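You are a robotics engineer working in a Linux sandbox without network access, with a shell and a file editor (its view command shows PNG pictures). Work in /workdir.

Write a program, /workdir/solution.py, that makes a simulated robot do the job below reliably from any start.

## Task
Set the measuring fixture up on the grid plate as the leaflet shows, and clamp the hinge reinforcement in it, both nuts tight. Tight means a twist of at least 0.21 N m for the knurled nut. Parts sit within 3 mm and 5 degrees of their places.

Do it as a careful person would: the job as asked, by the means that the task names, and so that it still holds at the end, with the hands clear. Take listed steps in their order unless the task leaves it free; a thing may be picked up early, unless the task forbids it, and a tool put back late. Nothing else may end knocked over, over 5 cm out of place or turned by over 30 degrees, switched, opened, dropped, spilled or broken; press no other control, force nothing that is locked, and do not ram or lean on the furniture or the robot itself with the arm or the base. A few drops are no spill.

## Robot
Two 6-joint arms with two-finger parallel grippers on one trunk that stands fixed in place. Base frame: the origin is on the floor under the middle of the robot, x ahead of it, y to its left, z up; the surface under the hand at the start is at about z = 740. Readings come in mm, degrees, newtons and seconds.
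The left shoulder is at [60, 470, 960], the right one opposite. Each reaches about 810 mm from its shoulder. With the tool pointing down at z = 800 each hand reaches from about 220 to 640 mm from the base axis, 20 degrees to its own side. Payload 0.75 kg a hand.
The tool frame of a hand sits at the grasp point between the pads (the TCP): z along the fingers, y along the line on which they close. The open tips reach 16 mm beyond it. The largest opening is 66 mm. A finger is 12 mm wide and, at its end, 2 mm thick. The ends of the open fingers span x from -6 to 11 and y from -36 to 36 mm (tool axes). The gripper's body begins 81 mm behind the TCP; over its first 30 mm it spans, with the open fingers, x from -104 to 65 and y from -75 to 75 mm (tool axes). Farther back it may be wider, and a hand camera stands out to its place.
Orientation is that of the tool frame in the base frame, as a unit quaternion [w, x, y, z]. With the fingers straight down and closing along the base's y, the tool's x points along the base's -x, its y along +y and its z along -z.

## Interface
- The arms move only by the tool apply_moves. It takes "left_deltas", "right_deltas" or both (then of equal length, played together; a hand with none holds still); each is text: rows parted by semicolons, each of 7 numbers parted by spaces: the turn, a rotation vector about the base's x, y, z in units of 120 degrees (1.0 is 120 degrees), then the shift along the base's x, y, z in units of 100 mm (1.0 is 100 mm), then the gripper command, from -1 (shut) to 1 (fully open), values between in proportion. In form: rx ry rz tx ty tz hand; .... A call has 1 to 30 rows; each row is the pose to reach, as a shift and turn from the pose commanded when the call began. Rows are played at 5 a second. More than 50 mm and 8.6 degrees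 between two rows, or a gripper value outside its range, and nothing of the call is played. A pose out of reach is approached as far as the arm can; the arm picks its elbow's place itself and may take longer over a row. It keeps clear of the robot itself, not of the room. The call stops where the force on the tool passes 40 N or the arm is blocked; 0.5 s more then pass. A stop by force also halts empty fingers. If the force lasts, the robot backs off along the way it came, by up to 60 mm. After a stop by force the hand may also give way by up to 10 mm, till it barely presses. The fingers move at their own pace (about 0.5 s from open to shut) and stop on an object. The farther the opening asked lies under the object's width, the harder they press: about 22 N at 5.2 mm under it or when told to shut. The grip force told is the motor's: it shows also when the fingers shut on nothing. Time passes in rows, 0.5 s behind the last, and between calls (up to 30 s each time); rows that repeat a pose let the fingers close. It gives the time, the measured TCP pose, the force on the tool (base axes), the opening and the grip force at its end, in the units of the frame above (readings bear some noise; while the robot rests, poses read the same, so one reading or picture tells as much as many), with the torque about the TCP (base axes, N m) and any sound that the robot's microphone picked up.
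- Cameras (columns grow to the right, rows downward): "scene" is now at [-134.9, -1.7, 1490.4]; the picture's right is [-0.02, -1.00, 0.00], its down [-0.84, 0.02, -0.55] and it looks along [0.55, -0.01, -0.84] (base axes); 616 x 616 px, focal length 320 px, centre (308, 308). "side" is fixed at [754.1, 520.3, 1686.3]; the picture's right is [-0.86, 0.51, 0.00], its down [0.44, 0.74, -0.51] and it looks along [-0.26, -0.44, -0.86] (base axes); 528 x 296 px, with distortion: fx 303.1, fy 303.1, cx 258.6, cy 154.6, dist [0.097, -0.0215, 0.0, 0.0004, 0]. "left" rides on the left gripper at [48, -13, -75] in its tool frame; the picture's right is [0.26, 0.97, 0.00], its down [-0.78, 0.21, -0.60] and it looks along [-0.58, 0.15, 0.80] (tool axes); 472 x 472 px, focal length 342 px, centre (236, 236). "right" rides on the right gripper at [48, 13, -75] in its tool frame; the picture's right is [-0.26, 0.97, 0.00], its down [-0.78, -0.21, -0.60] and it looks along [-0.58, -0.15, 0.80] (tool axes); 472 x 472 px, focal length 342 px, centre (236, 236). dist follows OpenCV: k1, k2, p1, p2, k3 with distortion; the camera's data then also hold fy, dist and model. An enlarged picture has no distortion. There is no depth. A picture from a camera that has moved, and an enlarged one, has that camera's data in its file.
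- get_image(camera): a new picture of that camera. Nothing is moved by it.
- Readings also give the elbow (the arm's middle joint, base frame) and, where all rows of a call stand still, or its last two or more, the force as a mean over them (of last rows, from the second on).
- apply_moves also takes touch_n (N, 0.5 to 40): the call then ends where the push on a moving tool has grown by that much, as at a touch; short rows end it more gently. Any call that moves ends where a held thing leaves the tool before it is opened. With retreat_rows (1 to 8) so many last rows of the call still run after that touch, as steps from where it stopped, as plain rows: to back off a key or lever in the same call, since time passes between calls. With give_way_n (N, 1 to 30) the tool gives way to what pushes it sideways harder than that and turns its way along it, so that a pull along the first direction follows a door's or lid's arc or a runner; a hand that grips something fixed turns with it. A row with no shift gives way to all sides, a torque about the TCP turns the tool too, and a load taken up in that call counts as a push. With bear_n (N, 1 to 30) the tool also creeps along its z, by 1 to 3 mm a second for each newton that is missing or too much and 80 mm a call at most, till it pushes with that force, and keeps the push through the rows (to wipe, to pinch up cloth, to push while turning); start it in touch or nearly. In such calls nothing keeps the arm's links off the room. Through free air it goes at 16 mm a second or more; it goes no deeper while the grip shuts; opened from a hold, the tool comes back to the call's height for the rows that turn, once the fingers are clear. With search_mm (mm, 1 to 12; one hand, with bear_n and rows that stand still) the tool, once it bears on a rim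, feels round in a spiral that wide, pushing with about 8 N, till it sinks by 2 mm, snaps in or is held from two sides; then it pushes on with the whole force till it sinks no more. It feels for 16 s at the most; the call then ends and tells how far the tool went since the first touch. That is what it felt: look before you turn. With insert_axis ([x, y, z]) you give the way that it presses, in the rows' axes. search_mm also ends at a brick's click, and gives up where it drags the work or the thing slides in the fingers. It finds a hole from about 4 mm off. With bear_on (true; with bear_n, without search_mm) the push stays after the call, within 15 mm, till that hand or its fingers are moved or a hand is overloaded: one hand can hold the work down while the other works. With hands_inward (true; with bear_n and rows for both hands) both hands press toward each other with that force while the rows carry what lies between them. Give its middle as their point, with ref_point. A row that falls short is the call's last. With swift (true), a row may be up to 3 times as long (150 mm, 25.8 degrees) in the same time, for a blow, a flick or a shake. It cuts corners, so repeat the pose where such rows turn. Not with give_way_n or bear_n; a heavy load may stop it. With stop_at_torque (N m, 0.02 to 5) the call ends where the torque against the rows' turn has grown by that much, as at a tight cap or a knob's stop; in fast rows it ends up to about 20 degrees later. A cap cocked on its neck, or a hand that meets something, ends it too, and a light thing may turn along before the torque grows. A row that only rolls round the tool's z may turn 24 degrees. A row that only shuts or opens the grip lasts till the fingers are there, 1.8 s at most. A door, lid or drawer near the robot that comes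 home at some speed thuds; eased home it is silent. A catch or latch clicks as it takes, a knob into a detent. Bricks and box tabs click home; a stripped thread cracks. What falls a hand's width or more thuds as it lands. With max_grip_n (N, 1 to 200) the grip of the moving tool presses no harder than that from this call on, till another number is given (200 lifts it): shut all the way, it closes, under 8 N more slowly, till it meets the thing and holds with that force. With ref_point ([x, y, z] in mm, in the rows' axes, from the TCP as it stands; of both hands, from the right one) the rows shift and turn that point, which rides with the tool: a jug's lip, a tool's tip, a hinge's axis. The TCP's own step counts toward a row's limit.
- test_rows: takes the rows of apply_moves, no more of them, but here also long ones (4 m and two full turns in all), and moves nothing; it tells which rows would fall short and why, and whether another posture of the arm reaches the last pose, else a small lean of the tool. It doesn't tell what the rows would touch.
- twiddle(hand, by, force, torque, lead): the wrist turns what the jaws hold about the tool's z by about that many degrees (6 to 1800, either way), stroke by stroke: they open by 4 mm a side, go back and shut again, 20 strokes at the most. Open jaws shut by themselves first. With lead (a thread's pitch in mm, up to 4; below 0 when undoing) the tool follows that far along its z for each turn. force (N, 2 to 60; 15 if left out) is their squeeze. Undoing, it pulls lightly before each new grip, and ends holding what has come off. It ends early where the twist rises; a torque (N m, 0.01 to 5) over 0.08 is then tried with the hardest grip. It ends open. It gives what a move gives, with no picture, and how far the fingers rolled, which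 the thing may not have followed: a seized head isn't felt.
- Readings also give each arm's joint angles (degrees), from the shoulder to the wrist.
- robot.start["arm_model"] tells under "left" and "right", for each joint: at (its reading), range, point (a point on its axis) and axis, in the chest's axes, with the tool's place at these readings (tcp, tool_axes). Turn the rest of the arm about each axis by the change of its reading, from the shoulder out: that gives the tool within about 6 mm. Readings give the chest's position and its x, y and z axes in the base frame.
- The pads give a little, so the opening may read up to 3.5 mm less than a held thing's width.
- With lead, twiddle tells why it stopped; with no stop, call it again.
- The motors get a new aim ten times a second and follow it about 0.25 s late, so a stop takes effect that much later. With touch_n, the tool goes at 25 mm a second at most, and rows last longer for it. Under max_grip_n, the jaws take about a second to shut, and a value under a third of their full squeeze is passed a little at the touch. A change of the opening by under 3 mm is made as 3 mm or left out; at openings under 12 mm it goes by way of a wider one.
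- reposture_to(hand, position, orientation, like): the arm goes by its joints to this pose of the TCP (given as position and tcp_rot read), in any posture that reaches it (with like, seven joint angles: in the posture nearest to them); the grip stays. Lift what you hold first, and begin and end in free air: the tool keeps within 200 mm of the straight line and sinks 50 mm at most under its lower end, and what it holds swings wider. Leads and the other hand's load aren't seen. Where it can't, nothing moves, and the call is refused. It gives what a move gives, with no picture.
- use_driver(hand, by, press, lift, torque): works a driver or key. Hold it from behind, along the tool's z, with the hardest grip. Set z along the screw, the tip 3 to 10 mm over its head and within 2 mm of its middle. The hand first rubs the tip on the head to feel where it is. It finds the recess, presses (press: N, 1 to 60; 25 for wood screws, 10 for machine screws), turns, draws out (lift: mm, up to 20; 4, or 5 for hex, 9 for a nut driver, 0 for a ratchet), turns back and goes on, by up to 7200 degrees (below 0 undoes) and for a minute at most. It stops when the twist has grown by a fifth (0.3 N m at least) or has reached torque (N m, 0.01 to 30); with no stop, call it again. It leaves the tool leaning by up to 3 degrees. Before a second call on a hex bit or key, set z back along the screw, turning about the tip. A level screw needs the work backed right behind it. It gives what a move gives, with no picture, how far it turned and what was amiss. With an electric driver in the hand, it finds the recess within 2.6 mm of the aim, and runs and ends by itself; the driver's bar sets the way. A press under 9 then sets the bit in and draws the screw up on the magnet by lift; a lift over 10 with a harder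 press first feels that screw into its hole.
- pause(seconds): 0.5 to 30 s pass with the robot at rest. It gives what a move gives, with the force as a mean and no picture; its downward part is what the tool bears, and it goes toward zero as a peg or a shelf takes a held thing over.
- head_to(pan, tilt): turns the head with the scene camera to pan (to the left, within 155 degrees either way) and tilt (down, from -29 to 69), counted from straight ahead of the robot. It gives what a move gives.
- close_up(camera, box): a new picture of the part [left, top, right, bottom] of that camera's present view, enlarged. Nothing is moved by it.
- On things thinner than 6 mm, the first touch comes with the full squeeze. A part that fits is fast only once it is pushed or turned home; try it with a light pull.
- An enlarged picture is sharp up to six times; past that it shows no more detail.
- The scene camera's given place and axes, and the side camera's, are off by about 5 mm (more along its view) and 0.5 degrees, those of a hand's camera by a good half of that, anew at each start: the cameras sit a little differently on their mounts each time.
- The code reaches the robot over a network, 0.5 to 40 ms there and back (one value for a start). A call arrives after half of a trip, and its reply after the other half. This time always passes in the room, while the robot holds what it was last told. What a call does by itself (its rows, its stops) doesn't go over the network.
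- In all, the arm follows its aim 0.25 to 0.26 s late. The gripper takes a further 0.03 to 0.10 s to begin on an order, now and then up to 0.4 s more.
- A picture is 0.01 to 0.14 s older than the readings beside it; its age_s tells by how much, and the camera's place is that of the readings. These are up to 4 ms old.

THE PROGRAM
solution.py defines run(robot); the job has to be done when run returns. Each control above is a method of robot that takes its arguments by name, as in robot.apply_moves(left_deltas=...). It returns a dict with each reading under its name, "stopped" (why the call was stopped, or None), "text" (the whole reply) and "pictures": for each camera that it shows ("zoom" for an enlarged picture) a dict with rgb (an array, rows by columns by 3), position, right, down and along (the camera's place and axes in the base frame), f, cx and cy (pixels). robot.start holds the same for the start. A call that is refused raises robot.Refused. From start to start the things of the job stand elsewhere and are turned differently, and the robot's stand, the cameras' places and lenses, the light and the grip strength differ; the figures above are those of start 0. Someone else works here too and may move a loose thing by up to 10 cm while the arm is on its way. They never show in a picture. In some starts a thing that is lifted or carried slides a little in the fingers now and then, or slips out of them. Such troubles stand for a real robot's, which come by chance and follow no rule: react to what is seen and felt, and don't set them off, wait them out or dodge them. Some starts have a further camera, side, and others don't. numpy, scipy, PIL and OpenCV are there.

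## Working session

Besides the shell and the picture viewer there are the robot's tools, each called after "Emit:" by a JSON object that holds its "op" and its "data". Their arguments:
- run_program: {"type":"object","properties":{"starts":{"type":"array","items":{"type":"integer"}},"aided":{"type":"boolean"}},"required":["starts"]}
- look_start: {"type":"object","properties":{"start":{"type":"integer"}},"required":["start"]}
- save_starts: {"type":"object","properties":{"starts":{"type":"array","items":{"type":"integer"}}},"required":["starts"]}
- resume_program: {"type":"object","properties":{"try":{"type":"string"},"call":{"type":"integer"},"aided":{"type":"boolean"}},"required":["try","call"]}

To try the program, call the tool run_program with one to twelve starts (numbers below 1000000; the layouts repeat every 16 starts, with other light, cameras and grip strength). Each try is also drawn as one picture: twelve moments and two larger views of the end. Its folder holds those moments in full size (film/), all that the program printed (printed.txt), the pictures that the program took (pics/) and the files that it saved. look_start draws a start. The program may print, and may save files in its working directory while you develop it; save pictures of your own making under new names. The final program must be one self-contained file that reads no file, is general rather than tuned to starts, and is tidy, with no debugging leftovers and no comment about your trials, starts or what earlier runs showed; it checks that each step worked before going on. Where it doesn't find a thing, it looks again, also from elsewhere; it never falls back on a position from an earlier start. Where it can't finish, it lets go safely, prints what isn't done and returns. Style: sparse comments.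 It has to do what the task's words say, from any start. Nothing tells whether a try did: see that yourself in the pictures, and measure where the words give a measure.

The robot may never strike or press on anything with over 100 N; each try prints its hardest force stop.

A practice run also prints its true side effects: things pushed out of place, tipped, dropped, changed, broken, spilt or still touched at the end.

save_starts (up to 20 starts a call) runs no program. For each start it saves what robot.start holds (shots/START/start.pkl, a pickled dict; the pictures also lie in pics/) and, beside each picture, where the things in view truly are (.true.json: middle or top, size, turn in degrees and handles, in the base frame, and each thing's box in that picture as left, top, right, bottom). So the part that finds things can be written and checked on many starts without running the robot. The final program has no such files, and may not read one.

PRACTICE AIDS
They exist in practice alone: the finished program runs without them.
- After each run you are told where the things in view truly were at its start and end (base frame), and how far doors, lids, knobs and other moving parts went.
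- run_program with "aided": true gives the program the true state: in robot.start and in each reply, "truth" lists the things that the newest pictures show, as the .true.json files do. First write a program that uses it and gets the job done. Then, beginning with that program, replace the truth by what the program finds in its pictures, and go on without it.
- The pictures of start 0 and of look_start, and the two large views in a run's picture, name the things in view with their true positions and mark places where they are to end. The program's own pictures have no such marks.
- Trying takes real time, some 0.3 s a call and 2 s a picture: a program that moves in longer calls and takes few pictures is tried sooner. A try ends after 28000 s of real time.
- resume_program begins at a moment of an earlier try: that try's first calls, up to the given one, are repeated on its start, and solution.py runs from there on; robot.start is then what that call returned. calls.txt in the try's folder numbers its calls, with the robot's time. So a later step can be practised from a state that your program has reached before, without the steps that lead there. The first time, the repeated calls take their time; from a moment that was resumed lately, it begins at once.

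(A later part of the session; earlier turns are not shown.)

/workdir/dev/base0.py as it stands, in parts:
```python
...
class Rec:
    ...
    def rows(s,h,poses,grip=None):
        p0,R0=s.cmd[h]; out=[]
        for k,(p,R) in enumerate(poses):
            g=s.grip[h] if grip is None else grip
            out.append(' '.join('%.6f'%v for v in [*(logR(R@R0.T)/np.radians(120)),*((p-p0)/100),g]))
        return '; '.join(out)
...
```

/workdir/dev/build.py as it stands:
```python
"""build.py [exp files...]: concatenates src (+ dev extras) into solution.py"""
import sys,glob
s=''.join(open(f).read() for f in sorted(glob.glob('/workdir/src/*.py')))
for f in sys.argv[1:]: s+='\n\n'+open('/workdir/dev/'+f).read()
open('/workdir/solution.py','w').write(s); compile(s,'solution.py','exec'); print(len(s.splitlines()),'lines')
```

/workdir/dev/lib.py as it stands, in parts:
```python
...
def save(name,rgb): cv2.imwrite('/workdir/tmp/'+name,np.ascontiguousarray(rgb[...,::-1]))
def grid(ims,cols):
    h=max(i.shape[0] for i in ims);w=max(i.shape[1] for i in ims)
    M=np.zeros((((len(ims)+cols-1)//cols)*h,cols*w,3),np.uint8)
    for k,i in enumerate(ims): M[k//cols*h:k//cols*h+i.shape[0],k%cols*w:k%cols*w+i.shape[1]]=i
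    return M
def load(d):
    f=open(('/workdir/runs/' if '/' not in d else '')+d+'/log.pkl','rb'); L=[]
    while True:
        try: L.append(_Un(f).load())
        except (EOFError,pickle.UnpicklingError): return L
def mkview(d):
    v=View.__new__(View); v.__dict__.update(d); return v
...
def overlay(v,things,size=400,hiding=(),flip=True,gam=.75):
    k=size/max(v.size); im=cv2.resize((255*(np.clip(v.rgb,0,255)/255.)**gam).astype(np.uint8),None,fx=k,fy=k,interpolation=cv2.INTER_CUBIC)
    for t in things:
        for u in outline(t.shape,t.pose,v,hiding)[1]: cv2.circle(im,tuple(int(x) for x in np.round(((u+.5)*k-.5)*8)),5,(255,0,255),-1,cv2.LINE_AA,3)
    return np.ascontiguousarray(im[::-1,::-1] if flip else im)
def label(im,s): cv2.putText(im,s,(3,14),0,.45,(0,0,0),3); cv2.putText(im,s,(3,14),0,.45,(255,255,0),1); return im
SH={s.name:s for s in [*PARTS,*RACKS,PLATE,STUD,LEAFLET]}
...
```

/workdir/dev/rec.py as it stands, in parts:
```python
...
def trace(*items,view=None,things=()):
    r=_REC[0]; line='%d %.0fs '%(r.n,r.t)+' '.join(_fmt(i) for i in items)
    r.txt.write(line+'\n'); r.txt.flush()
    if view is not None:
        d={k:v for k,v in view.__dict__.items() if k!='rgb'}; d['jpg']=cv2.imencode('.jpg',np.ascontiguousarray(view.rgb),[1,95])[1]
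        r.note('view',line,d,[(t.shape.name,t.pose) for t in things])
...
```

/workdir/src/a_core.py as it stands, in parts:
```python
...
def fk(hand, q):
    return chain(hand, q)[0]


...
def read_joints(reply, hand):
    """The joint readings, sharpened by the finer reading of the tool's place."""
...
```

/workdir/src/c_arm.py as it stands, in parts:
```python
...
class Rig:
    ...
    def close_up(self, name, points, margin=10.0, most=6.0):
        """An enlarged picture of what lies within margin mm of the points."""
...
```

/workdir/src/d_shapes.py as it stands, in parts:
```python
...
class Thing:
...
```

Emit:
{"op": "run_program", "data": {"starts": [0,7,12,13]}}

```text
start 0: the program ran to its end; ended at 336 s after 273 calls; force stops 0; side effects: none; picture: runs/017_start0/film.png
truly, at the start (base frame, mm): short gold column middle [726.0, 355.0, 762.0], turned 174.0 degrees; locating pin middle [376.0, 129.0, 757.0], turned -74.0 degrees; short gold column middle [688.0, 270.0, 762.0], turned 30.0 degrees; rest pad middle [588.0, 386.0, 750.0], turned 179.0 degrees; tall blue column middle [542.0, 159.0, 772.0], turned -159.0 degrees; locating pin middle [432.0, 390.0, 757.0], turned -25.0 degrees; tall blue column middle [518.0, 214.0, 772.0], turned -121.0 degrees; rest pad middle [413.0, 14.0, 750.0], turned 127.0 degrees; reference sphere middle [281.0, 221.0, 776.0], turned -102.0 degrees; reference sphere middle [278.0, 139.0, 776.0], turned -32.0 degrees; hinge reinforcement middle [580.0, -472.0, 755.0], turned 84.0 degrees; short black spacer middle [392.0, -200.0, 761.0], turned -140.0 degrees; clamp finger middle [463.0, -251.0, 745.0], turned 115.0 degrees; long white spacer middle [283.0, -97.0, 771.0], turned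 -120.0 degrees; clamp finger middle [721.0, -328.0, 745.0], turned -61.0 degrees; knurled nut middle [484.0, -372.0, 748.0], turned 100.0 degrees
truly, at the end (base frame, mm): short gold column middle [555.0, 45.0, 768.0], turned 143.0 degrees; locating pin middle [376.0, 129.0, 757.0], turned -74.0 degrees; short gold column middle [505.0, 45.0, 768.0], turned 10.0 degrees; rest pad middle [555.0, 44.0, 790.0], turned -162.0 degrees; tall blue column middle [555.0, -105.0, 778.0], turned 171.0 degrees; locating pin middle [432.0, 390.0, 757.0], turned -25.0 degrees; tall blue column middle [505.0, -105.0, 778.0], turned 128.0 degrees; rest pad middle [344.0, 61.0, 749.0], turned 55.0 degrees; reference sphere middle [281.0, 221.0, 776.0], turned -102.0 degrees; reference sphere middle [278.0, 139.0, 776.0], turned -32.0 degrees; hinge reinforcement middle [580.0, -472.0, 755.0], turned 84.0 degrees; short black spacer middle [392.0, -200.0, 761.0], turned -140.0 degrees; clamp finger middle [463.0, -251.0, 745.0], turned 115.0 degrees; long white spacer middle [283.0, -97.0, 771.0], turned -120.0 degrees; clamp finger middle [721.0, -328.0, 745.0], turned -61.0 degrees; knurled nut middle [484.0, -372.0, 748.0], turned 100.0 degrees
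Trouble('no plan for rest pad')

start 7: the program ran to its end; ended at 518 s after 471 calls; force stops 0; side effects: none; picture: runs/017_start7/film.png
truly, at the start (base frame, mm): short gold column middle [583.0, 333.0, 762.0], turned 53.0 degrees; locating pin middle [404.0, 155.0, 757.0], turned 178.0 degrees; short gold column middle [369.0, -181.0, 762.0], turned 138.0 degrees; rest pad middle [701.0, 249.0, 750.0], turned -106.0 degrees; tall blue column middle [556.0, 70.0, 772.0], turned -27.0 degrees; locating pin middle [408.0, -77.0, 757.0], turned -143.0 degrees; tall blue column middle [326.0, -40.0, 772.0], turned 150.0 degrees; rest pad middle [400.0, 323.0, 750.0], turned 42.0 degrees; reference sphere middle [682.0, -97.0, 776.0], turned 131.0 degrees; reference sphere middle [306.0, 209.0, 776.0], turned 143.0 degrees; hinge reinforcement middle [621.0, -490.0, 755.0], turned 106.0 degrees; short black spacer middle [485.0, -617.0, 761.0], turned 39.0 degrees; clamp finger middle [351.0, -269.0, 745.0], turned -17.0 degrees; long white spacer middle [401.0, -335.0, 771.0], turned -33.0 degrees; clamp finger middle [421.0, -498.0, 745.0], turned 51.0 degrees; knurled nut middle [606.0, -318.0, 748.0], turned -148.0 degrees
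truly, at the end (base frame, mm): short gold column middle [555.0, -55.0, 768.0], turned -67.0 degrees; locating pin middle [533.0, -121.0, 769.0], turned 95.0 degrees; short gold column middle [505.0, -55.0, 768.0], turned 135.0 degrees; rest pad middle [534.0, -209.0, 770.0], turned 2.0 degrees; tall blue column middle [505.0, -205.0, 778.0], turned -136.0 degrees; locating pin middle [408.0, -77.0, 757.0], turned -143.0 degrees; tall blue column middle [555.0, -205.0, 778.0], turned 124.0 degrees; rest pad middle [555.0, -55.0, 790.0], turned -177.0 degrees; reference sphere middle [682.0, -97.0, 776.0], turned 131.0 degrees; reference sphere middle [306.0, 209.0, 776.0], turned 143.0 degrees; hinge reinforcement middle [621.0, -490.0, 755.0], turned 106.0 degrees; short black spacer middle [485.0, -617.0, 761.0], turned 39.0 degrees; clamp finger middle [351.0, -269.0, 745.0], turned -17.0 degrees; long white spacer middle [401.0, -335.0, 771.0], turned -33.0 degrees; clamp finger middle [421.0, -498.0, 745.0], turned 51.0 degrees; knurled nut middle [606.0, -318.0, 748.0], turned -148.0 degrees
Trouble('gave up')

start 12: the program ran to its end; ended at 218 s after 142 calls; force stops 0; side effects: none; picture: runs/017_start12/film.png
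truly, at the start (base frame, mm): short gold column middle [742.0, 401.0, 762.0], turned -72.0 degrees; locating pin middle [423.0, 152.0, 757.0], turned 122.0 degrees; short gold column middle [371.0, 108.0, 751.0], turned -89.0 degrees; rest pad middle [497.0, 268.0, 750.0], turned 44.0 degrees; tall blue column middle [267.0, 183.0, 772.0], turned 84.0 degrees; locating pin middle [363.0, 46.0, 757.0], turned -116.0 degrees; tall blue column middle [576.0, 433.0, 772.0], turned 48.0 degrees; rest pad middle [397.0, 391.0, 750.0], turned -95.0 degrees; reference sphere middle [394.0, 343.0, 776.0], turned 12.0 degrees; reference sphere middle [670.0, 115.0, 776.0], turned -146.0 degrees; hinge reinforcement middle [631.0, -261.0, 755.0], turned 101.0 degrees; short black spacer middle [371.0, -186.0, 761.0], turned 23.0 degrees; clamp finger middle [314.0, -235.0, 745.0], turned -82.0 degrees; long white spacer middle [430.0, -310.0, 771.0], turned -163.0 degrees; clamp finger middle [561.0, -444.0, 745.0], turned 81.0 degrees; knurled nut middle [485.0, -302.0, 748.0], turned 158.0 degrees
truly, at the end (base frame, mm): short gold column middle [555.0, 45.0, 768.0], turned -102.0 degrees; locating pin middle [423.0, 152.0, 757.0], turned 122.0 degrees; short gold column middle [370.0, 103.0, 751.0], turned -99.0 degrees; tall blue column middle [267.0, 183.0, 772.0], turned 84.0 degrees; locating pin middle [363.0, 46.0, 757.0], turned -116.0 degrees; tall blue column middle [576.0, 433.0, 772.0], turned 48.0 degrees; rest pad middle [397.0, 391.0, 750.0], turned -95.0 degrees; reference sphere middle [394.0, 343.0, 776.0], turned 12.0 degrees; reference sphere middle [670.0, 115.0, 776.0], turned -146.0 degrees; hinge reinforcement middle [631.0, -261.0, 755.0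], turned 101.0 degrees; short black spacer middle [371.0, -186.0, 761.0], turned 23.0 degrees; clamp finger middle [314.0, -235.0, 745.0], turned -82.0 degrees; long white spacer middle [430.0, -310.0, 771.0], turned -163.0 degrees; clamp finger middle [561.0, -444.0, 745.0], turned 81.0 degrees; knurled nut middle [485.0, -302.0, 748.0], turned 158.0 degrees; knurled nut middle [573.0, -497.0, 748.0], turned -82.0 degrees
Trouble('gave up')

start 13: the program ran to its end; ended at 714 s after 733 calls; force stops 0; side effects: fx pad1 on the floor; picture: runs/017_start13/film.png
truly, at the start (base frame, mm): short gold column middle [520.0, 416.0, 762.0], turned 35.0 degrees; locating pin middle [358.0, 202.0, 749.0], turned 88.0 degrees; short gold column middle [331.0, 342.0, 762.0], turned 61.0 degrees; rest pad middle [449.0, 243.0, 750.0], turned -47.0 degrees; tall blue column middle [499.0, 252.0, 751.0], turned -4.0 degrees; locating pin middle [701.0, 401.0, 757.0], turned 115.0 degrees; tall blue column middle [471.0, 512.0, 772.0], turned -33.0 degrees; rest pad middle [658.0, 193.0, 750.0], turned -31.0 degrees; reference sphere middle [565.0, 497.0, 776.0], turned 30.0 degrees; reference sphere middle [516.0, 508.0, 776.0], turned 103.0 degrees; hinge reinforcement middle [634.0, -326.0, 755.0], turned 172.0 degrees; short black spacer middle [418.0, -138.0, 761.0], turned 98.0 degrees; clamp finger middle [533.0, -189.0, 745.0], turned 38.0 degrees; long white spacer middle [353.0, 30.0, 771.0], turned -59.0 degrees; clamp finger middle [284.0, -81.0, 745.0], turned 122.0 degrees; knurled nut middle [509.0, -434.0, 748.0], turned 0.0 degrees
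truly, at the end (base frame, mm): short gold column middle [555.0, 145.0, 768.0], turned 5.0 degrees; locating pin middle [505.0, -5.0, 816.0], turned 167.0 degrees; short gold column middle [506.0, 145.0, 768.0], turned 49.0 degrees; tall blue column middle [555.0, -5.0, 778.0], turned 169.0 degrees; locating pin middle [506.0, 145.0, 796.0], turned 85.0 degrees; tall blue column middle [505.0, -5.0, 778.0], turned -119.0 degrees; reference sphere middle [565.0, 497.0, 776.0], turned 30.0 degrees; reference sphere middle [516.0, 508.0, 776.0], turned 103.0 degrees; hinge reinforcement middle [531.0, 70.0, 815.0], turned -91.0 degrees; short black spacer middle [606.0, 145.0, 781.0], turned 148.0 degrees; clamp finger middle [533.0, -189.0, 745.0], turned 38.0 degrees; long white spacer middle [605.0, -6.0, 791.0], turned -7.0 degrees; clamp finger middle [583.0, 144.0, 807.0], turned -90.0 degrees; knurled nut middle [509.0, -434.0, 748.0], turned 0.0 degrees; knurled nut middle [656.0, -171.0, 748.0], turned 170.0 degrees; leaflet middle [825.0, 31.0, 873.0], turned -90.0 degrees
Trouble('gave up')
```

```bash
cd /workdir/runs && f(){ grep -v ' ck ' $1/trace.txt | sed 's/ [0-9]*s / /; s/; the commanded.*//; s/stopped in row//; s/0\.0[0-9]/0/g; s/-0\b\([] ]\)/0\1/g' | cut -c1-130; }; f 017_start0 | tail -n +32 | head -24; echo; f 017_start12 | sed -n 11,28p; echo; f 017_start7 | grep -E '====|TROUBLE|STOP|SOUND|gone|found|enter' | tail -n +9 | head -50
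```

```text
162 hover [0.1 0.7 0] 0.62 0.85
169 grasp [-1.2 -0.2 0.8] 20.90 21.80
172 in hand 0.82 [0 0 -1.1] [0 0.1 0]
174 in hand 0.82 [0 0 0] [0 0 0]
178 enter [0 0 0] [0.3 0 -3.5] 0.59 0
181 home [0.5 0.5 0.3] 0.51 2.95 [1.8 1.0 8.6]
185 hover [0.4 0.3 0.2] 0 0.84
189 ===== blue column 3.76 ((left 45)) [-4.6 0 58.1] 22
191 hover [-0.3 0 0.3] -0.22 0.78
197 grasp [-0.5 -0.2 1.0] 20.90 21.80
200 in hand 0.74 [-0.2 0 0.2] [-0.4 0.3 0.4]
202 in hand 0.85 [0.1 0 0.2] [0 -0.1 0]
208 enter [0 0 0] [-0.3 0.2 -4.1] 0 0
212 home [0.4 1.7 0] 0.44 4.75 [-7.6 11.1 7.8]
216 hover [0.9 -0.9 -0.3] 0.42 0.83
220 ===== rest pad 2.90 ((left 35)) [-3.1 0 29.6] 18
222 hover [0.4 0 0.1] -0.52 0.83
228 grasp [-0.4 -0.5 0.9] 16.60 22.00
231 in hand 0.88 [0.4 0 -1.3] [-0.1 0.2 0]
233 in hand 0.80 [0 0 0.5] [0 0.1 0]
239 enter [0 0 0] [-0.9 1.8 -6.1] 0.81 0
242 home [0.1 -0.2 0.1] 0.31 3.87 [-10.4 8.7 7.2]
246 hover [0 -0.2 -0.3] -0.10 0.90
250 ===== rest pad 1.59 ((right 20)) [1.3 0 29.9] 18

88 home [0 -0.5 0.2] 0.45 3.57 [-2.9 2.7 6.9]
92 hover [-0.1 0 1.0] 0.20 0.86
96 ===== gold column 3.42 ((left 50)) [-5.3 0 33.2] 22
99 hover [0.2 -0.4 0.2] 178.57 0.71
104 grasp [20.5 -18.9 0] 0 17.30
104 TROUBLE the gold column was missed
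110 ===== gold column 3.40 ((left 50)) [-5.3 0 33.2] 22
113 hover [-1.2 -4.6 -0.3] -14.95 0.36
113 TROUBLE the gold column is not where it was
119 ===== gold column 3.40 ((left 50)) [-5.3 0 33.2] 22
122 hover [-1.4 -4.1 0] -6.74 0.31
122 TROUBLE the gold column is not where it was
128 ===== gold column 3.40 ((left 50)) [-5.3 0 33.2] 22
131 hover [-1.4 -4.0 0] -4.63 0.31
131 TROUBLE the gold column is not where it was
137 ===== gold column 3.40 ((left 50)) [-5.3 0 33.2] 22
140 hover [-1.2 -4.4 -0.3] -8.59 0.32
140 TROUBLE the gold column is not where it was

157 ===== blue column 4.02 ((right 50)) [-5.3 0 57.7] 22
178 enter [0 0 0] [0 -0.1 -3.2] 0.82 4.01
189 ===== rest pad 9.57 ((left -35) (right 35)) [7.2 0 26.8] 18
207 enter [0 0 0] [-0.2 -0.6 -0.1] 0.29 4.23
214 enter [0 0 0] [0.2 0.4 5.6] 0.33 5.34
223 enter [1.2 0 0] [-2.2 -0.4 -1.9] 0.18 5.53
228 enter [-1.2 0 0] [-0.9 -0.5 11.2] 0.57 8.90
239 enter [0.6 1.0 0] [0 -0.8 -4.7] 0.48 1.49
250 ===== rest pad 8.85 ((left 35) (right 20)) [-3.1 0 29.6] 18
267 enter [0 0 0] [1.3 -1.3 4.0] 0.76 3.87
275 enter [0 0 0] [-1.5 0.5 -4.5] 0.17 0
286 ===== rest pad 2.56 ((right 35)) [-3.1 0 29.6] 18
303 enter [0 0 0] [0.2 -2.1 4.4] 0.64 3.77
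309 enter [0 0 0] [-0.8 -1.3 4.7] 0.46 3.59
318 enter [1.2 0 0] [-1.4 0 -4.1] 0.11 1.10
329 ===== rest pad 1.61 ((right 20)) [1.3 0 29.9] 18
347 enter [0 0 0] [0.8 -0.2 -3.8] 0 0
358 ===== locating pin 3.25 ((left 35)) [-3.1 0 29.6] 18
375 enter [0 0 0] [1.4 1.2 -0.7] 0.12 5.25
384 enter [0 0 0] [-0.4 -0.2 -4.9] 0 0
403 gone rest pad [559 -206 810]
403 gone locating pin [509 -56.1 796]
403 found 1 ((locating pin [539 -122 769] 90))
403 ===== locating pin 11.26 ((right 10) (right 60)) [-13.2 0 15.2] 18
405 TROUBLE the locating pin is not where it was
419 found 0 ()
419 ===== locating pin 11.26 ((right 10) (right 60)) [-13.2 0 15.2] 18
421 TROUBLE the locating pin is not where it was
435 found 0 ()
435 ===== locating pin 11.26 ((right 10) (right 60)) [-13.2 0 15.2] 18
437 TROUBLE the locating pin is not where it was
451 found 0 ()
451 ===== locating pin 11.26 ((right 10) (right 60)) [-13.2 0 15.2] 18
453 TROUBLE the locating pin is not where it was
467 found 0 ()
467 ===== locating pin 11.26 ((right 10) (right 60)) [-13.2 0 15.2] 18
469 TROUBLE the locating pin is not where it was
```

```bash
cd /workdir/runs && cat > ../dev/tr.sh <<'EOF'
#!/bin/bash
# tr.sh run from to [grep]
grep -v ' ck ' /workdir/runs/$1/trace.txt | awk -v a=${2:-0} -v b=${3:-99999} '$1>=a && $1<=b' | grep -E "${4:-.}" | sed 's/ [0-9]*s / /; s/; the commanded.*//; s/stopped in row//; s/-\?0\.0[0-9]/0/g; s/\(\.[0-9]\)[0-9]\([] ]\|$\)/\1\2/g' | cut -c1-140
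EOF
chmod +x ../dev/tr.sh; T=../dev/tr.sh; $T 017_start0 250 | head -12; echo; $T 017_start7 329 403; echo; $T 017_start13 0 9999 '====|TROUBLE|STOP|SOUND|gone|found|enter|home' | tail -n +12
```

```text
250 ===== rest pad 1.5 ((right 20)) [1.3 0 29.9] 18
252 hover [0.3 0.1 -0.1] 0 0.7
259 grasp [0.2 0 1.8] 0 17.9
259 TROUBLE the rest pad was missed
273 gone rest pad [415 10.2 750]
273 found 1 ((rest pad [346 57.9 749] 90))
273 Traceback (most recent call last):

329 ===== rest pad 1.6 ((right 20)) [1.3 0 29.9] 18
331 hover [-0.1 0.3 -0.2] 0.4 0.9
336 grasp [0.6 0 0.5] 16.6 26.6
339 in hand 0.8 [0 0 -0.5] [0 -0.1 0]
341 in hand 0.7 [0 0 0] [0 0 0]
347 enter [0 0 0] [0.8 -0.2 -3.8] 0 0
350 home [0.4 1.2 0] 0.2 3.1 [1.4 0.4 7.6]
354 hover [0.2 0 0] -0.4 0.8
358 ===== locating pin 3.2 ((left 35)) [-3.1 0 29.6] 18
360 hover [-0.2 0 0.2] 0.1 0.5
365 grasp [-0.1 0.9 0.2] 16.6 26.8
368 in hand 0.7 [-0.3 -0.2 -0.5] [0.2 0.3 -0.1]
370 in hand 0.6 [0.2 0 -0.1] [-0.2 0.3 0.1]
375 enter [0 0 0] [1.4 1.2 -0.7] 0.1 5.2
377 in hand 0.7 [0 0 0] [-0.1 -0.1 0]
384 enter [0 0 0] [-0.4 -0.2 -4.9] 0 0
387 home [1.2 0.8 0.5] 0.1 4.0 [-17.4 21.4 6.7]
391 hover [4.2 2.8 0.1] 0 0
403 gone rest pad [559 -206 810]
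403 gone locating pin [509 -56.1 796]
403 found 1 ((locating pin [539 -122 769] 90))
403 ===== locating pin 11.2 ((right 10) (right 60)) [-13.2 0 15.2] 18

158 home [0.6 -0.3 0] 0.5 3.8 [-14.0 19.0 10.6]
166 ===== blue column 1.4 ((left 25)) [1.0 0 53.8] 22
184 enter [0 0 0] [-0.3 -0.2 -4.5] 0.2 0
187 home [0.2 0.4 -0.1] 0.1 4.5 [-12.9 15.2 8.6]
195 ===== rest pad 1.7 ((left 20)) [1.3 0 29.9] 18
213 enter [0 0 0] [-2.2 -0.7 -4.8] 0.7 0
217 home [1.0 -0.5 -0.2] 0.1 3.7 [-6.9 3.9 8.1]
225 ===== rest pad 2.5 ((left 35)) [-3.1 0 29.6] 18
243 enter [0 0 0] [1.7 -1.8 1.2] 0.4 4.3
250 enter [0 0 0] [-0.3 0.5 -5.3] 0.4 0
254 home [2.4 -0.6 0.3] 0.2 4.9 [-0.1 0.8 6.9]
259 SOUND heard: thud, thud
270 gone rest pad [556 -6.6 810]
270 found 0 ()
270 ===== locating pin 1.7 ((left 25)) [-1.5 0 30.0] 18
290 enter [0 0 0] [-0.8 -0.4 -4.0] 0.3 1.1
294 home [1.5 -0.5 0.3] 0.9 3.9 [-1.6 0.5 9.2]
310 found 0 ()
310 ===== locating pin 4.1 ((left 60)) [-10.0 0 26.7] 18
329 enter [0 0 0] [0.7 -1.0 1.4] 0.4 4.1
339 enter [0 0 0] [-0.1 -0.4 -3.5] 0.3 1.9
342 home [0 -0.5 0.6] 0.4 3.2 [-7.4 15.3 7.9]
358 found 0 ()
358 ===== black spacer 2.3 ((left 40)) [-3.9 0 44.5] 20
378 enter [0 0 0] [-0.6 0.7 -5.3] 0.5 0
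381 home [0.3 0.3 0.1] 0.4 2.7 [-1.9 3.0 8.3]
397 found 0 ()
397 ===== white spacer 2.9 ((right 45)) [-4.6 0 64.1] 20
414 enter [0 0 0] [0.5 0.5 6.3] 0.3 5.3
422 enter [0 0 0] [-0.5 0.2 -4.0] 0 2.7
427 home [1.4 -0.7 0.2] 0.6 3.4 [-10.2 -10.0 9.1]
443 found 0 ()
443 ===== hinge reinforcement 5.6 ((right 10) (left 20)) [0 -3.1 21.5] 24
445 TROUBLE the hinge reinforcement is not where it was
459 found 0 ()
459 ===== hinge reinforcement 5.6 ((right 10) (left 20)) [0 -3.1 21.5] 24
476 home [-0.5 0.2 -0.1] 0.1 4.4 [-7.6 -14.6 6.2]
492 found 0 ()
492 ===== hinge reinforcement 1.3 ((left 20)) [1.3 6.0 21.9] 44
508 enter [0 0 0] [0 0.8 6.5] 0.3 5.0
512 enter [0 0 0] [-0.1 -0.3 8.0] 0.1 5.5
516 enter [1.2 0 0] [-1.3 2.2 -3.8] 1.4 0
522 home [2.5 0.2 -1.9] 0.4 3.4 [7.7 -9.8 7.8]
538 found 0 ()
538 ===== clamp finger 5.8 ((right 0) (left 20)) [-21.5 0 19.5] 22
545 TROUBLE the clamp finger was missed
559 found 0 ()
559 ===== clamp finger 5.7 ((right -5) (left 20)) [-21.2 0 18.6] 22
566 TROUBLE the clamp finger was missed
580 found 0 ()
580 ===== clamp finger 5.7 ((right -5) (left 20)) [-21.2 0 18.6] 22
587 TROUBLE the clamp finger was missed
601 found 0 ()
601 ===== clamp finger 2.8 ((left 20)) [-26.1 0 22.1] 22
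620 enter [0 0 0] [-0.5 0.9 -5.3] 0.4 0
624 home [1.0 -0.7 0] 0.3 3.3 [-11.4 8.0 8.3]
640 found 0 ()
640 ===== clamp finger 10.1 ((right -5) (right 50)) [-21.2 0 18.6] 22
646 TROUBLE the clamp finger was missed
660 found 0 ()
660 ===== clamp finger 10 ((right -5) (right 50)) [-21.2 0 18.6] 22
667 TROUBLE the clamp finger was missed
681 found 0 ()
681 ===== clamp finger 10 ((right -5) (right 50)) [-21.2 0 18.6] 22
688 TROUBLE the clamp finger was missed
702 found 0 ()
702 ===== clamp finger 10 ((right -5) (right 50)) [-21.2 0 18.6] 22
710 TROUBLE the clamp finger was missed
724 found 0 ()
724 ===== clamp finger 10 ((right -5) (right 50)) [-21.2 0 18.6] 22
731 TROUBLE the clamp finger was missed
```

```bash
cd /workdir/dev && cat > steps.py <<'EOF'
"""steps.py run a b hand [ck]: tool pose per call"""
from lib import *
L=[l for l in load(sys.argv[1]) if l[0] in('apply_moves','reposture_to','pause') and int(sys.argv[2])<=l[3]<=int(sys.argv[3])]; h=sys.argv[4]; prev=None
for l in L:
    r=l[2]; q=read_joints(r,h); p=fk(h,q); rows=l[1].get(h+'_deltas','0 '*7).split(';'); last=np.array(rows[-1].split(),float)
    f=lambda v,n=1:' '.join('%.*f'%(n,x) for x in v)
    print(l[3],'r%d'%len(rows),'cmd',f(last[3:6]*100),'| got',f(p.p-prev[0].p) if prev else f(p.p),'| dq',f(q-prev[1]) if prev else f(q,0),'| F',f(r[h+'_wrist_force'],0),'gap',r[h+'_finger_gap']); prev=p,q
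EOF
python3 steps.py 017_start7 378 391 left; echo; python3 steps.py 017_start7 224 228 left; echo;  python3 steps.py 017_start12 99 104 left; echo; python3 steps.py 017_start13 250 259 left; ./tr.sh 017_start13 538 567 'hover|grasp'; ./tr.sh 017_start13 640 667 'hover|grasp'
```

```text
378 r1 cmd 0.5 1.6 -32.8 | got 502.9 -54.7 826.9 | dq 50 57 50 -2 39 1 | F -6 8 5 gap 16.6
379 r1 cmd -0.6 0.6 -2.3 | got 0.4 -0.3 -1.9 | dq 0.0 0.2 0.1 -0.1 -0.4 0.0 | F -3 4 5 gap 16.6
380 r1 cmd -1.1 0.8 -2.3 | got -0.9 1.5 -4.9 | dq -0.0 -0.0 1.0 -0.0 -0.9 -0.0 | F 6 -8 4 gap 16.6
381 r1 cmd -0.3 -0.8 -2.3 | got 0.0 -0.3 -0.1 | dq 0.0 0.0 0.0 0.0 -0.2 0.1 | F -2 2 4 gap 16.6
382 r1 cmd -0.3 -0.4 -2.3 | got -0.8 0.5 -4.4 | dq -0.0 0.4 -0.0 0.2 -0.0 -0.0 | F -16 18 3 gap 16.6
383 r1 cmd 0.6 -0.9 -2.3 | got -0.3 -0.3 -2.4 | dq 0.0 0.3 -0.3 0.0 0.1 -0.0 | F -16 21 4 gap 16.6
384 r1 cmd 1.0 -0.7 -1.1 | got 0.7 -0.3 -1.7 | dq -0.0 0.3 -0.3 -0.0 -0.0 0.1 | F -18 22 3 gap 16.6
385 r2 cmd 0.0 0.0 -4.1 | got 0.2 -0.5 -4.0 | dq 0.0 0.6 -0.5 0.0 0.0 -0.1 | F -18 20 5 gap 16.6
386 r1 cmd 0.0 0.0 -2.3 | got 0.4 -0.2 -1.1 | dq -0.0 0.2 -0.2 -0.0 -0.1 -0.0 | F -17 22 6 gap 16.6
387 r1 cmd 0.0 0.0 -2.3 | got 0.4 -0.9 0.5 | dq 0.0 0.1 -0.2 -0.0 -0.1 -0.0 | F -17 21 7 gap 16.6
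388 r2 cmd 0.0 0.0 4.0 | got 0.1 -0.2 -0.0 | dq 0.0 0.0 -0.1 0.0 -0.0 0.0 | F -13 14 3 gap 16.6
389 r2 cmd 0.0 0.0 0.0 | got -0.3 -0.2 0.1 | dq -0.0 -0.0 0.0 0.4 0.0 -0.2 | F -4 3 -0 gap 30.2
390 r7 cmd -22.3 25.8 72.0 | got -22.0 26.1 49.2 | dq 0.1 -12.9 15.7 -0.4 -3.1 0.3 | F 17 -20 -4 gap 30.2

224 r3 cmd -0.5 -2.0 44.1 | got 501.6 -0.6 795.2 | dq 40 56 58 31 44 122 | F 21 -17 -9 gap 16.6
226 r3 cmd 1.2 1.3 -6.3 | got -3.4 1.9 -6.4 | dq -0.6 -1.0 4.9 7.4 -4.3 -7.4 | F 20 -17 -9 gap 16.6
227 r1 cmd 1.1 -0.8 -2.3 | got 0.5 0.3 0.3 | dq -0.0 -0.1 0.1 0.1 -0.1 0.0 | F 2 -3 -4 gap 16.6
228 r1 cmd 0.6 -1.1 -2.3 | got 2.5 -1.5 3.9 | dq -0.0 -0.0 -0.6 -0.1 0.1 -0.0 | F -10 7 -4 gap 16.6

100 r3 cmd 11.9 -0.3 -13.5 | got 346.9 130.5 800.6 | dq 65 30 112 -61 42 -57 | F -5 11 5 gap 33.8
101 r6 cmd 24.8 1.0 -28.2 | got 23.9 -0.3 -26.9 | dq -3.1 5.4 -3.2 -3.4 -2.5 1.6 | F -5 8 6 gap 33.8
102 r1 cmd 0.4 -1.4 -2.7 | got 0.5 -1.2 -3.2 | dq -0.0 0.6 -0.4 -0.2 -0.1 0.1 | F -7 10 8 gap 33.8
103 r1 cmd -0.0 -1.4 -2.2 | got 0.3 -0.9 -1.9 | dq 0.0 0.4 -0.3 -0.1 -0.0 0.2 | F -5 10 7 gap 33.8
104 r2 cmd 0.0 0.0 0.0 | got 1.1 -1.2 -0.2 | dq -0.1 0.2 -0.3 -0.2 -0.1 0.2 | F -5 8 6 gap 0.0

250 r1 cmd 0.4 -0.7 -2.3 | got 551.3 -6.3 831.8 | dq 45 57 49 -7 41 8 | F -18 19 3 gap 16.4
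251 r1 cmd 0.0 0.0 -3.7 | got 0.3 -0.2 -2.4 | dq -0.0 0.3 -0.0 0.1 -0.3 -0.0 | F -14 13 5 gap 16.4
252 r1 cmd 0.0 0.0 -2.3 | got 0.1 -0.3 -2.2 | dq 0.0 0.2 0.0 -0.0 -0.3 0.0 | F -10 10 4 gap 16.4
253 r1 cmd 0.0 0.0 -2.3 | got 0.4 -0.5 -0.0 | dq 0.0 0.0 0.0 -0.1 -0.3 -0.1 | F -3 2 6 gap 16.4
254 r1 cmd 0.0 0.0 -2.3 | got 1.0 -0.8 0.2 | dq -0.0 0.1 -0.0 -0.0 -0.5 0.1 | F -0 1 7 gap 16.4
255 r2 cmd 0.0 0.0 5.0 | got -0.1 0.0 -0.1 | dq 0.0 0.0 -0.0 0.0 0.0 0.0 | F -5 5 4 gap 16.4
256 r2 cmd 0.0 0.0 0.0 | got 0.4 0.0 0.1 | dq -0.0 0.0 -0.0 -0.1 -0.1 -0.1 | F -1 1 -0 gap 30.4
257 r6 cmd -25.8 19.1 74.8 | got -25.0 23.6 49.9 | dq 0.1 -12.8 15.0 -0.4 -2.5 0.4 | F 19 -19 -4 gap 30.4
259 r23 cmd -280.8 509.5 111.3 | got -278.4 504.6 143.1 | dq -60.2 -75.1 62.4 7.2 47.7 -8.2 | F 12 2 3 gap 30.4
540 hover [0 0.1 0.2] 0 0.9
545 grasp [2.1 -1.4 0.7] 0 23.2
561 hover [0.2 0 -0.3] 0 0.8
566 grasp [0.6 -0.4 0] 0 23.6
642 hover [-0.2 0 0] 0 0.9
646 grasp [0 -2.3 -0.3] 0 25.9
662 hover [0.1 0 0] 0 0.9
667 grasp [0 0 1.5] 0 26.1
```

```bash
cd /workdir/dev && cat > views.py <<'EOF'
"""views.py run:n,n,... ... : traced views with overlays -> tmp/a.png"""
from lib import *
ims=[]; size=int(os.environ.get('S',300))
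for a in sys.argv[1:]:
    run,ns=a.split(':'); V=[l for l in load(run) if l[0]=='view']
    for n in ns.split(','):
        for l in V:
            if l[1].split()[0]==n:
                d=dict(l[2]); d['rgb']=cv2.imdecode(d.pop('jpg'),1); v=mkview(d)
                ims.append(label(overlay(v,[Thing(SH[s],p) for s,p in l[3]],size,flip=v.pose.R[2,1]>0),run[:3]+'_'+run[9:]+' '+' '.join(l[1].split()[::2][:2])))
save('a.png',grid(ims,min(len(ims),int(os.environ.get('C',4)))))
EOF
python3 views.py 017_start13:258,540,642 017_start7:354,391,405 017_start12:99,113; ls ../runs/017_start13/ ../runs/017_start13/film; ls ../runs/017_start13/pics | wc -l
```

```text
../runs/017_start13/:
calls.txt
ck139.pkl
ck166.pkl
ck195.pkl
ck225.pkl
ck270.pkl
ck310.pkl
ck358.pkl
ck397.pkl
ck443.pkl
ck459.pkl
ck492.pkl
ck538.pkl
ck559.pkl
ck580.pkl
ck601.pkl
ck61.pkl
ck640.pkl
ck660.pkl
ck681.pkl
ck702.pkl
ck724.pkl
ck99.pkl
film
film.png
log.pkl
pics
printed.txt
solution.py
trace.txt

../runs/017_start13/film:
00_0s.png
01_18s.png
02_56s.png
03_84s.png
04_110s.png
05_157s.png
06_206s.png
07_300s.png
08_380s.png
09_479s.png
10_661s.png
11_714s.png
598
```

View /workdir/tmp/a.png

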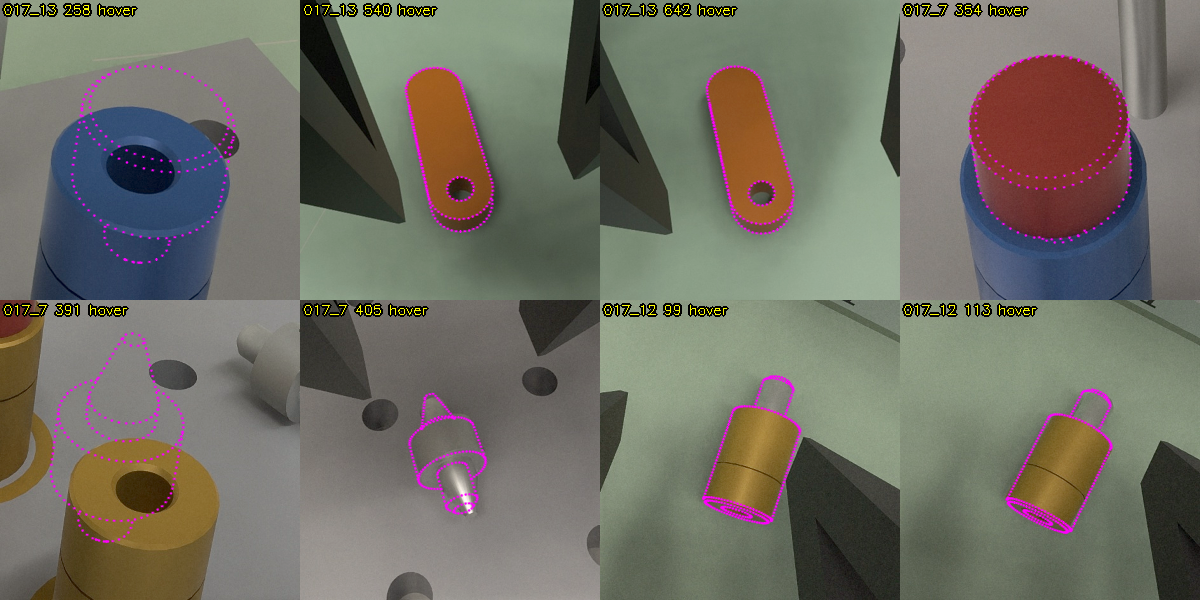

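```bash
cd /workdir && sed -n 253,259p runs/017_start13/calls.txt | cut -c1-200; cat > dev/x11.py <<'EOF'
def run(robot):
    ims=[]
    def pic(): ims.append(robot.get_image(camera='left')['pictures']['left']['rgb'][::-1,::-1][120:420,90:390].copy())
    L=[]; f=open('/workdir/runs/017_start13/log.pkl','rb')
    class U(_pk.Unpickler):
        def persistent_load(s,i): return None
    while True:
        l=U(f).load()
        if l[0]=='apply_moves' and l[3] in(255,256,257): L.append(l[1]['left_deltas'])
        if l[0]=='apply_moves' and l[3]==257: break
    pic(); robot.apply_moves(left_deltas=L[0]); pic(); r=robot.apply_moves(left_deltas=L[1]); pic()
    rows=np.array([x.split() for x in L[2].split(';')],float); last=np.zeros(7); p=np.array(r['left_position'])
    for row in rows[:5]:
        r=robot.apply_moves(left_deltas=' '.join('%f'%v for v in np.r_[(row-last)[:6],row[6]])); last=row; pic(); print((np.array(r['left_position'])-p).round(1))
    cv2.imwrite('/workdir/tmp/a.png',np.vstack([np.hstack(ims[:4]),np.hstack(ims[4:])])[...,::-1])
EOF
python3 dev/build.py rec.py x11.py
```

```text
253 295.2 s apply_moves
254 295.9 s apply_moves
255 296.9 s apply_moves
256 298.4 s apply_moves
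257 300.1 s apply_moves
258 300.1 s close_up
259 305.3 s apply_moves
1848 lines
```

Emit:
{"op": "resume_program", "data": {"try": "017_start13", "call": 254}}

```text
start 13: the program ran to its end; ended at 302 s after 15 calls; force stops 0; side effects: none; picture: runs/018_start13/film.png
truly, at the start (base frame, mm): short gold column middle [520.0, 416.0, 762.0], turned 35.0 degrees; locating pin middle [358.0, 202.0, 749.0], turned 88.0 degrees; short gold column middle [331.0, 342.0, 762.0], turned 61.0 degrees; rest pad middle [449.0, 243.0, 750.0], turned -47.0 degrees; tall blue column middle [499.0, 252.0, 751.0], turned -4.0 degrees; locating pin middle [701.0, 401.0, 757.0], turned 115.0 degrees; tall blue column middle [471.0, 512.0, 772.0], turned -33.0 degrees; rest pad middle [658.0, 193.0, 750.0], turned -31.0 degrees; reference sphere middle [565.0, 497.0, 776.0], turned 30.0 degrees; reference sphere middle [516.0, 508.0, 776.0], turned 103.0 degrees; hinge reinforcement middle [634.0, -326.0, 755.0], turned 172.0 degrees; short black spacer middle [418.0, -138.0, 761.0], turned 98.0 degrees; clamp finger middle [533.0, -189.0, 745.0], turned 38.0 degrees; long white spacer middle [353.0, 30.0, 771.0], turned -59.0 degrees; clamp finger middle [284.0, -81.0, 745.0], turned 122.0 degrees; knurled nut middle [509.0, -434.0, 748.0], turned 0.0 degrees
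truly, at the end (base frame, mm): short gold column middle [555.0, 145.0, 768.0], turned 5.0 degrees; locating pin middle [358.0, 202.0, 749.0], turned 88.0 degrees; short gold column middle [505.0, 145.0, 768.0], turned 50.0 degrees; tall blue column middle [555.0, -5.0, 778.0], turned 170.0 degrees; tall blue column middle [505.0, -5.0, 778.0], turned -133.0 degrees; rest pad middle [555.0, -5.0, 810.0], turned -55.0 degrees; reference sphere middle [565.0, 497.0, 776.0], turned 30.0 degrees; reference sphere middle [516.0, 508.0, 776.0], turned 103.0 degrees; hinge reinforcement middle [634.0, -326.0, 755.0], turned 172.0 degrees; short black spacer middle [418.0, -138.0, 761.0], turned 98.0 degrees; clamp finger middle [533.0, -189.0, 745.0], turned 38.0 degrees; long white spacer middle [353.0, 30.0, 771.0], turned -59.0 degrees; clamp finger middle [284.0, -81.0, 745.0], turned 122.0 degrees; knurled nut middle [509.0, -434.0, 748.0], turned 0.0 degrees; knurled nut middle [656.0, -171.0, 748.0], turned 170.0 degrees; leaflet middle [825.0, 31.0, 873.0], turned -90.0 degrees
[-2.7  3.4  9.9]
[-7.7  7.5 17.6]
[-11.6  10.7  25.6]
[-15.7  14.9  33.4]
[-21.2  19.6  40.9]
```

View /workdir/tmp/a.png

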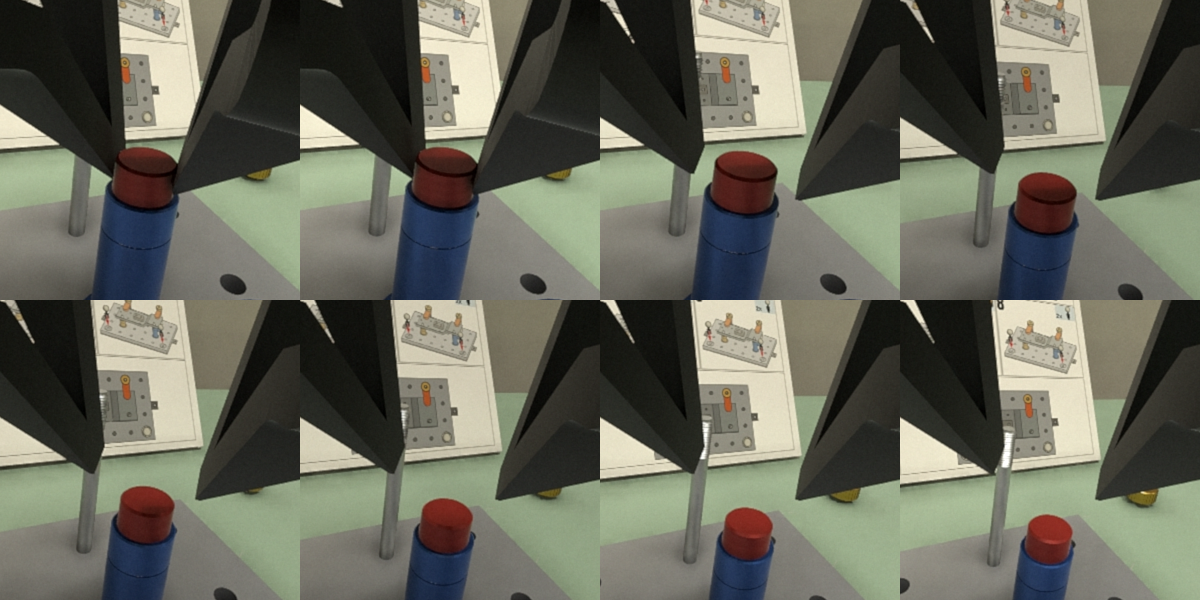

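```bash
cd /workdir && cat > dev/x11.py <<'EOF'
def run(robot):
    ims=[]
    def pic():
        ims.append(robot.get_image(camera='left')['pictures']['left']['rgb'][::-1,::-1][120:420,90:390].copy())
        ims.append(cv2.resize(robot.close_up(camera='scene',box=[300,265,410,375])['pictures']['zoom']['rgb'],(300,300)))
    f=open('/workdir/runs/017_start7/log.pkl','rb')
    class U(_pk.Unpickler):
        def persistent_load(s,i): return None
    while True:
        l=U(f).load()
        if l[0]=='apply_moves' and l[3]==390: break
    pic(); r=robot.apply_moves(**l[1]); print(r['left_position'],l[2]['left_position'],l[1]); pic(); robot.pause(seconds=1); pic(); robot.pause(seconds=20); pic()
    cv2.imwrite('/workdir/tmp/a.png',np.vstack([np.hstack(ims[::2]),np.hstack(ims[1::2])])[...,::-1])
EOF
python3 dev/build.py rec.py x11.py
```

```text
1846 lines
```

Emit:
{"op": "resume_program", "data": {"try": "017_start7", "call": 389}}

```text
start 7: the program ran to its end; ended at 474 s after 11 calls; force stops 0; side effects: none; picture: runs/019_start7/film.png
truly, at the start (base frame, mm): short gold column middle [583.0, 333.0, 762.0], turned 53.0 degrees; locating pin middle [404.0, 155.0, 757.0], turned 178.0 degrees; short gold column middle [369.0, -181.0, 762.0], turned 138.0 degrees; rest pad middle [701.0, 249.0, 750.0], turned -106.0 degrees; tall blue column middle [556.0, 70.0, 772.0], turned -27.0 degrees; locating pin middle [408.0, -77.0, 757.0], turned -143.0 degrees; tall blue column middle [326.0, -40.0, 772.0], turned 150.0 degrees; rest pad middle [400.0, 323.0, 750.0], turned 42.0 degrees; reference sphere middle [682.0, -97.0, 776.0], turned 131.0 degrees; reference sphere middle [306.0, 209.0, 776.0], turned 143.0 degrees; hinge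 reinforcement middle [621.0, -490.0, 755.0], turned 106.0 degrees; short black spacer middle [485.0, -617.0, 761.0], turned 39.0 degrees; clamp finger middle [351.0, -269.0, 745.0], turned -17.0 degrees; long white spacer middle [401.0, -335.0, 771.0], turned -33.0 degrees; clamp finger middle [421.0, -498.0, 745.0], turned 51.0 degrees; knurled nut middle [606.0, -318.0, 748.0], turned -148.0 degrees
truly, at the end (base frame, mm): short gold column middle [555.0, -55.0, 768.0], turned -67.0 degrees; locating pin middle [533.0, -121.0, 769.0], turned 95.0 degrees; short gold column middle [505.0, -55.0, 768.0], turned 135.0 degrees; rest pad middle [534.0, -209.0, 770.0], turned 2.0 degrees; tall blue column middle [505.0, -205.0, 778.0], turned -136.0 degrees; locating pin middle [408.0, -77.0, 757.0], turned -143.0 degrees; tall blue column middle [555.0, -205.0, 778.0], turned 124.0 degrees; rest pad middle [555.0, -55.0, 790.0], turned -177.0 degrees; reference sphere middle [682.0, -97.0, 776.0], turned 131.0 degrees; reference sphere middle [306.0, 209.0, 776.0], turned 143.0 degrees; hinge reinforcement middle [621.0, -490.0, 755.0], turned 106.0 degrees; short black spacer middle [485.0, -617.0, 761.0], turned 39.0 degrees; clamp finger middle [351.0, -269.0, 745.0], turned -17.0 degrees; long white spacer middle [401.0, -335.0, 771.0], turned -33.0 degrees; clamp finger middle [421.0, -498.0, 745.0], turned 51.0 degrees; knurled nut middle [606.0, -318.0, 748.0], turned -148.0 degrees
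[480.5, -29.6, 857.1] [480.8, -29.7, 856.2] {'left_deltas': '-0.015017 -0.010027 -0.001138 -0.013555 0.007446 0.340120 -0.090909; -0.014866 -0.009845 -0.001276 -0.048767 0.049159 0.403453 -0.090909; -0.014711 -0.009667 -0.001389 -0.083864 0.090875 0.466807 -0.090909; -0.014551 -0.009494 -0.001479 -0.118853 0.132585 0.530185 -0.090909; -0.014386 -0.009325 -0.001548 -0.153739 0.174285 0.593589 -0.090909; -0.013880 -0.009540 -0.002261 -0.188528 0.215972 0.657021 -0.090909; -0.013707 -0.009380 -0.002296 -0.223222 0.257641 0.720483 -0.090909'}
```

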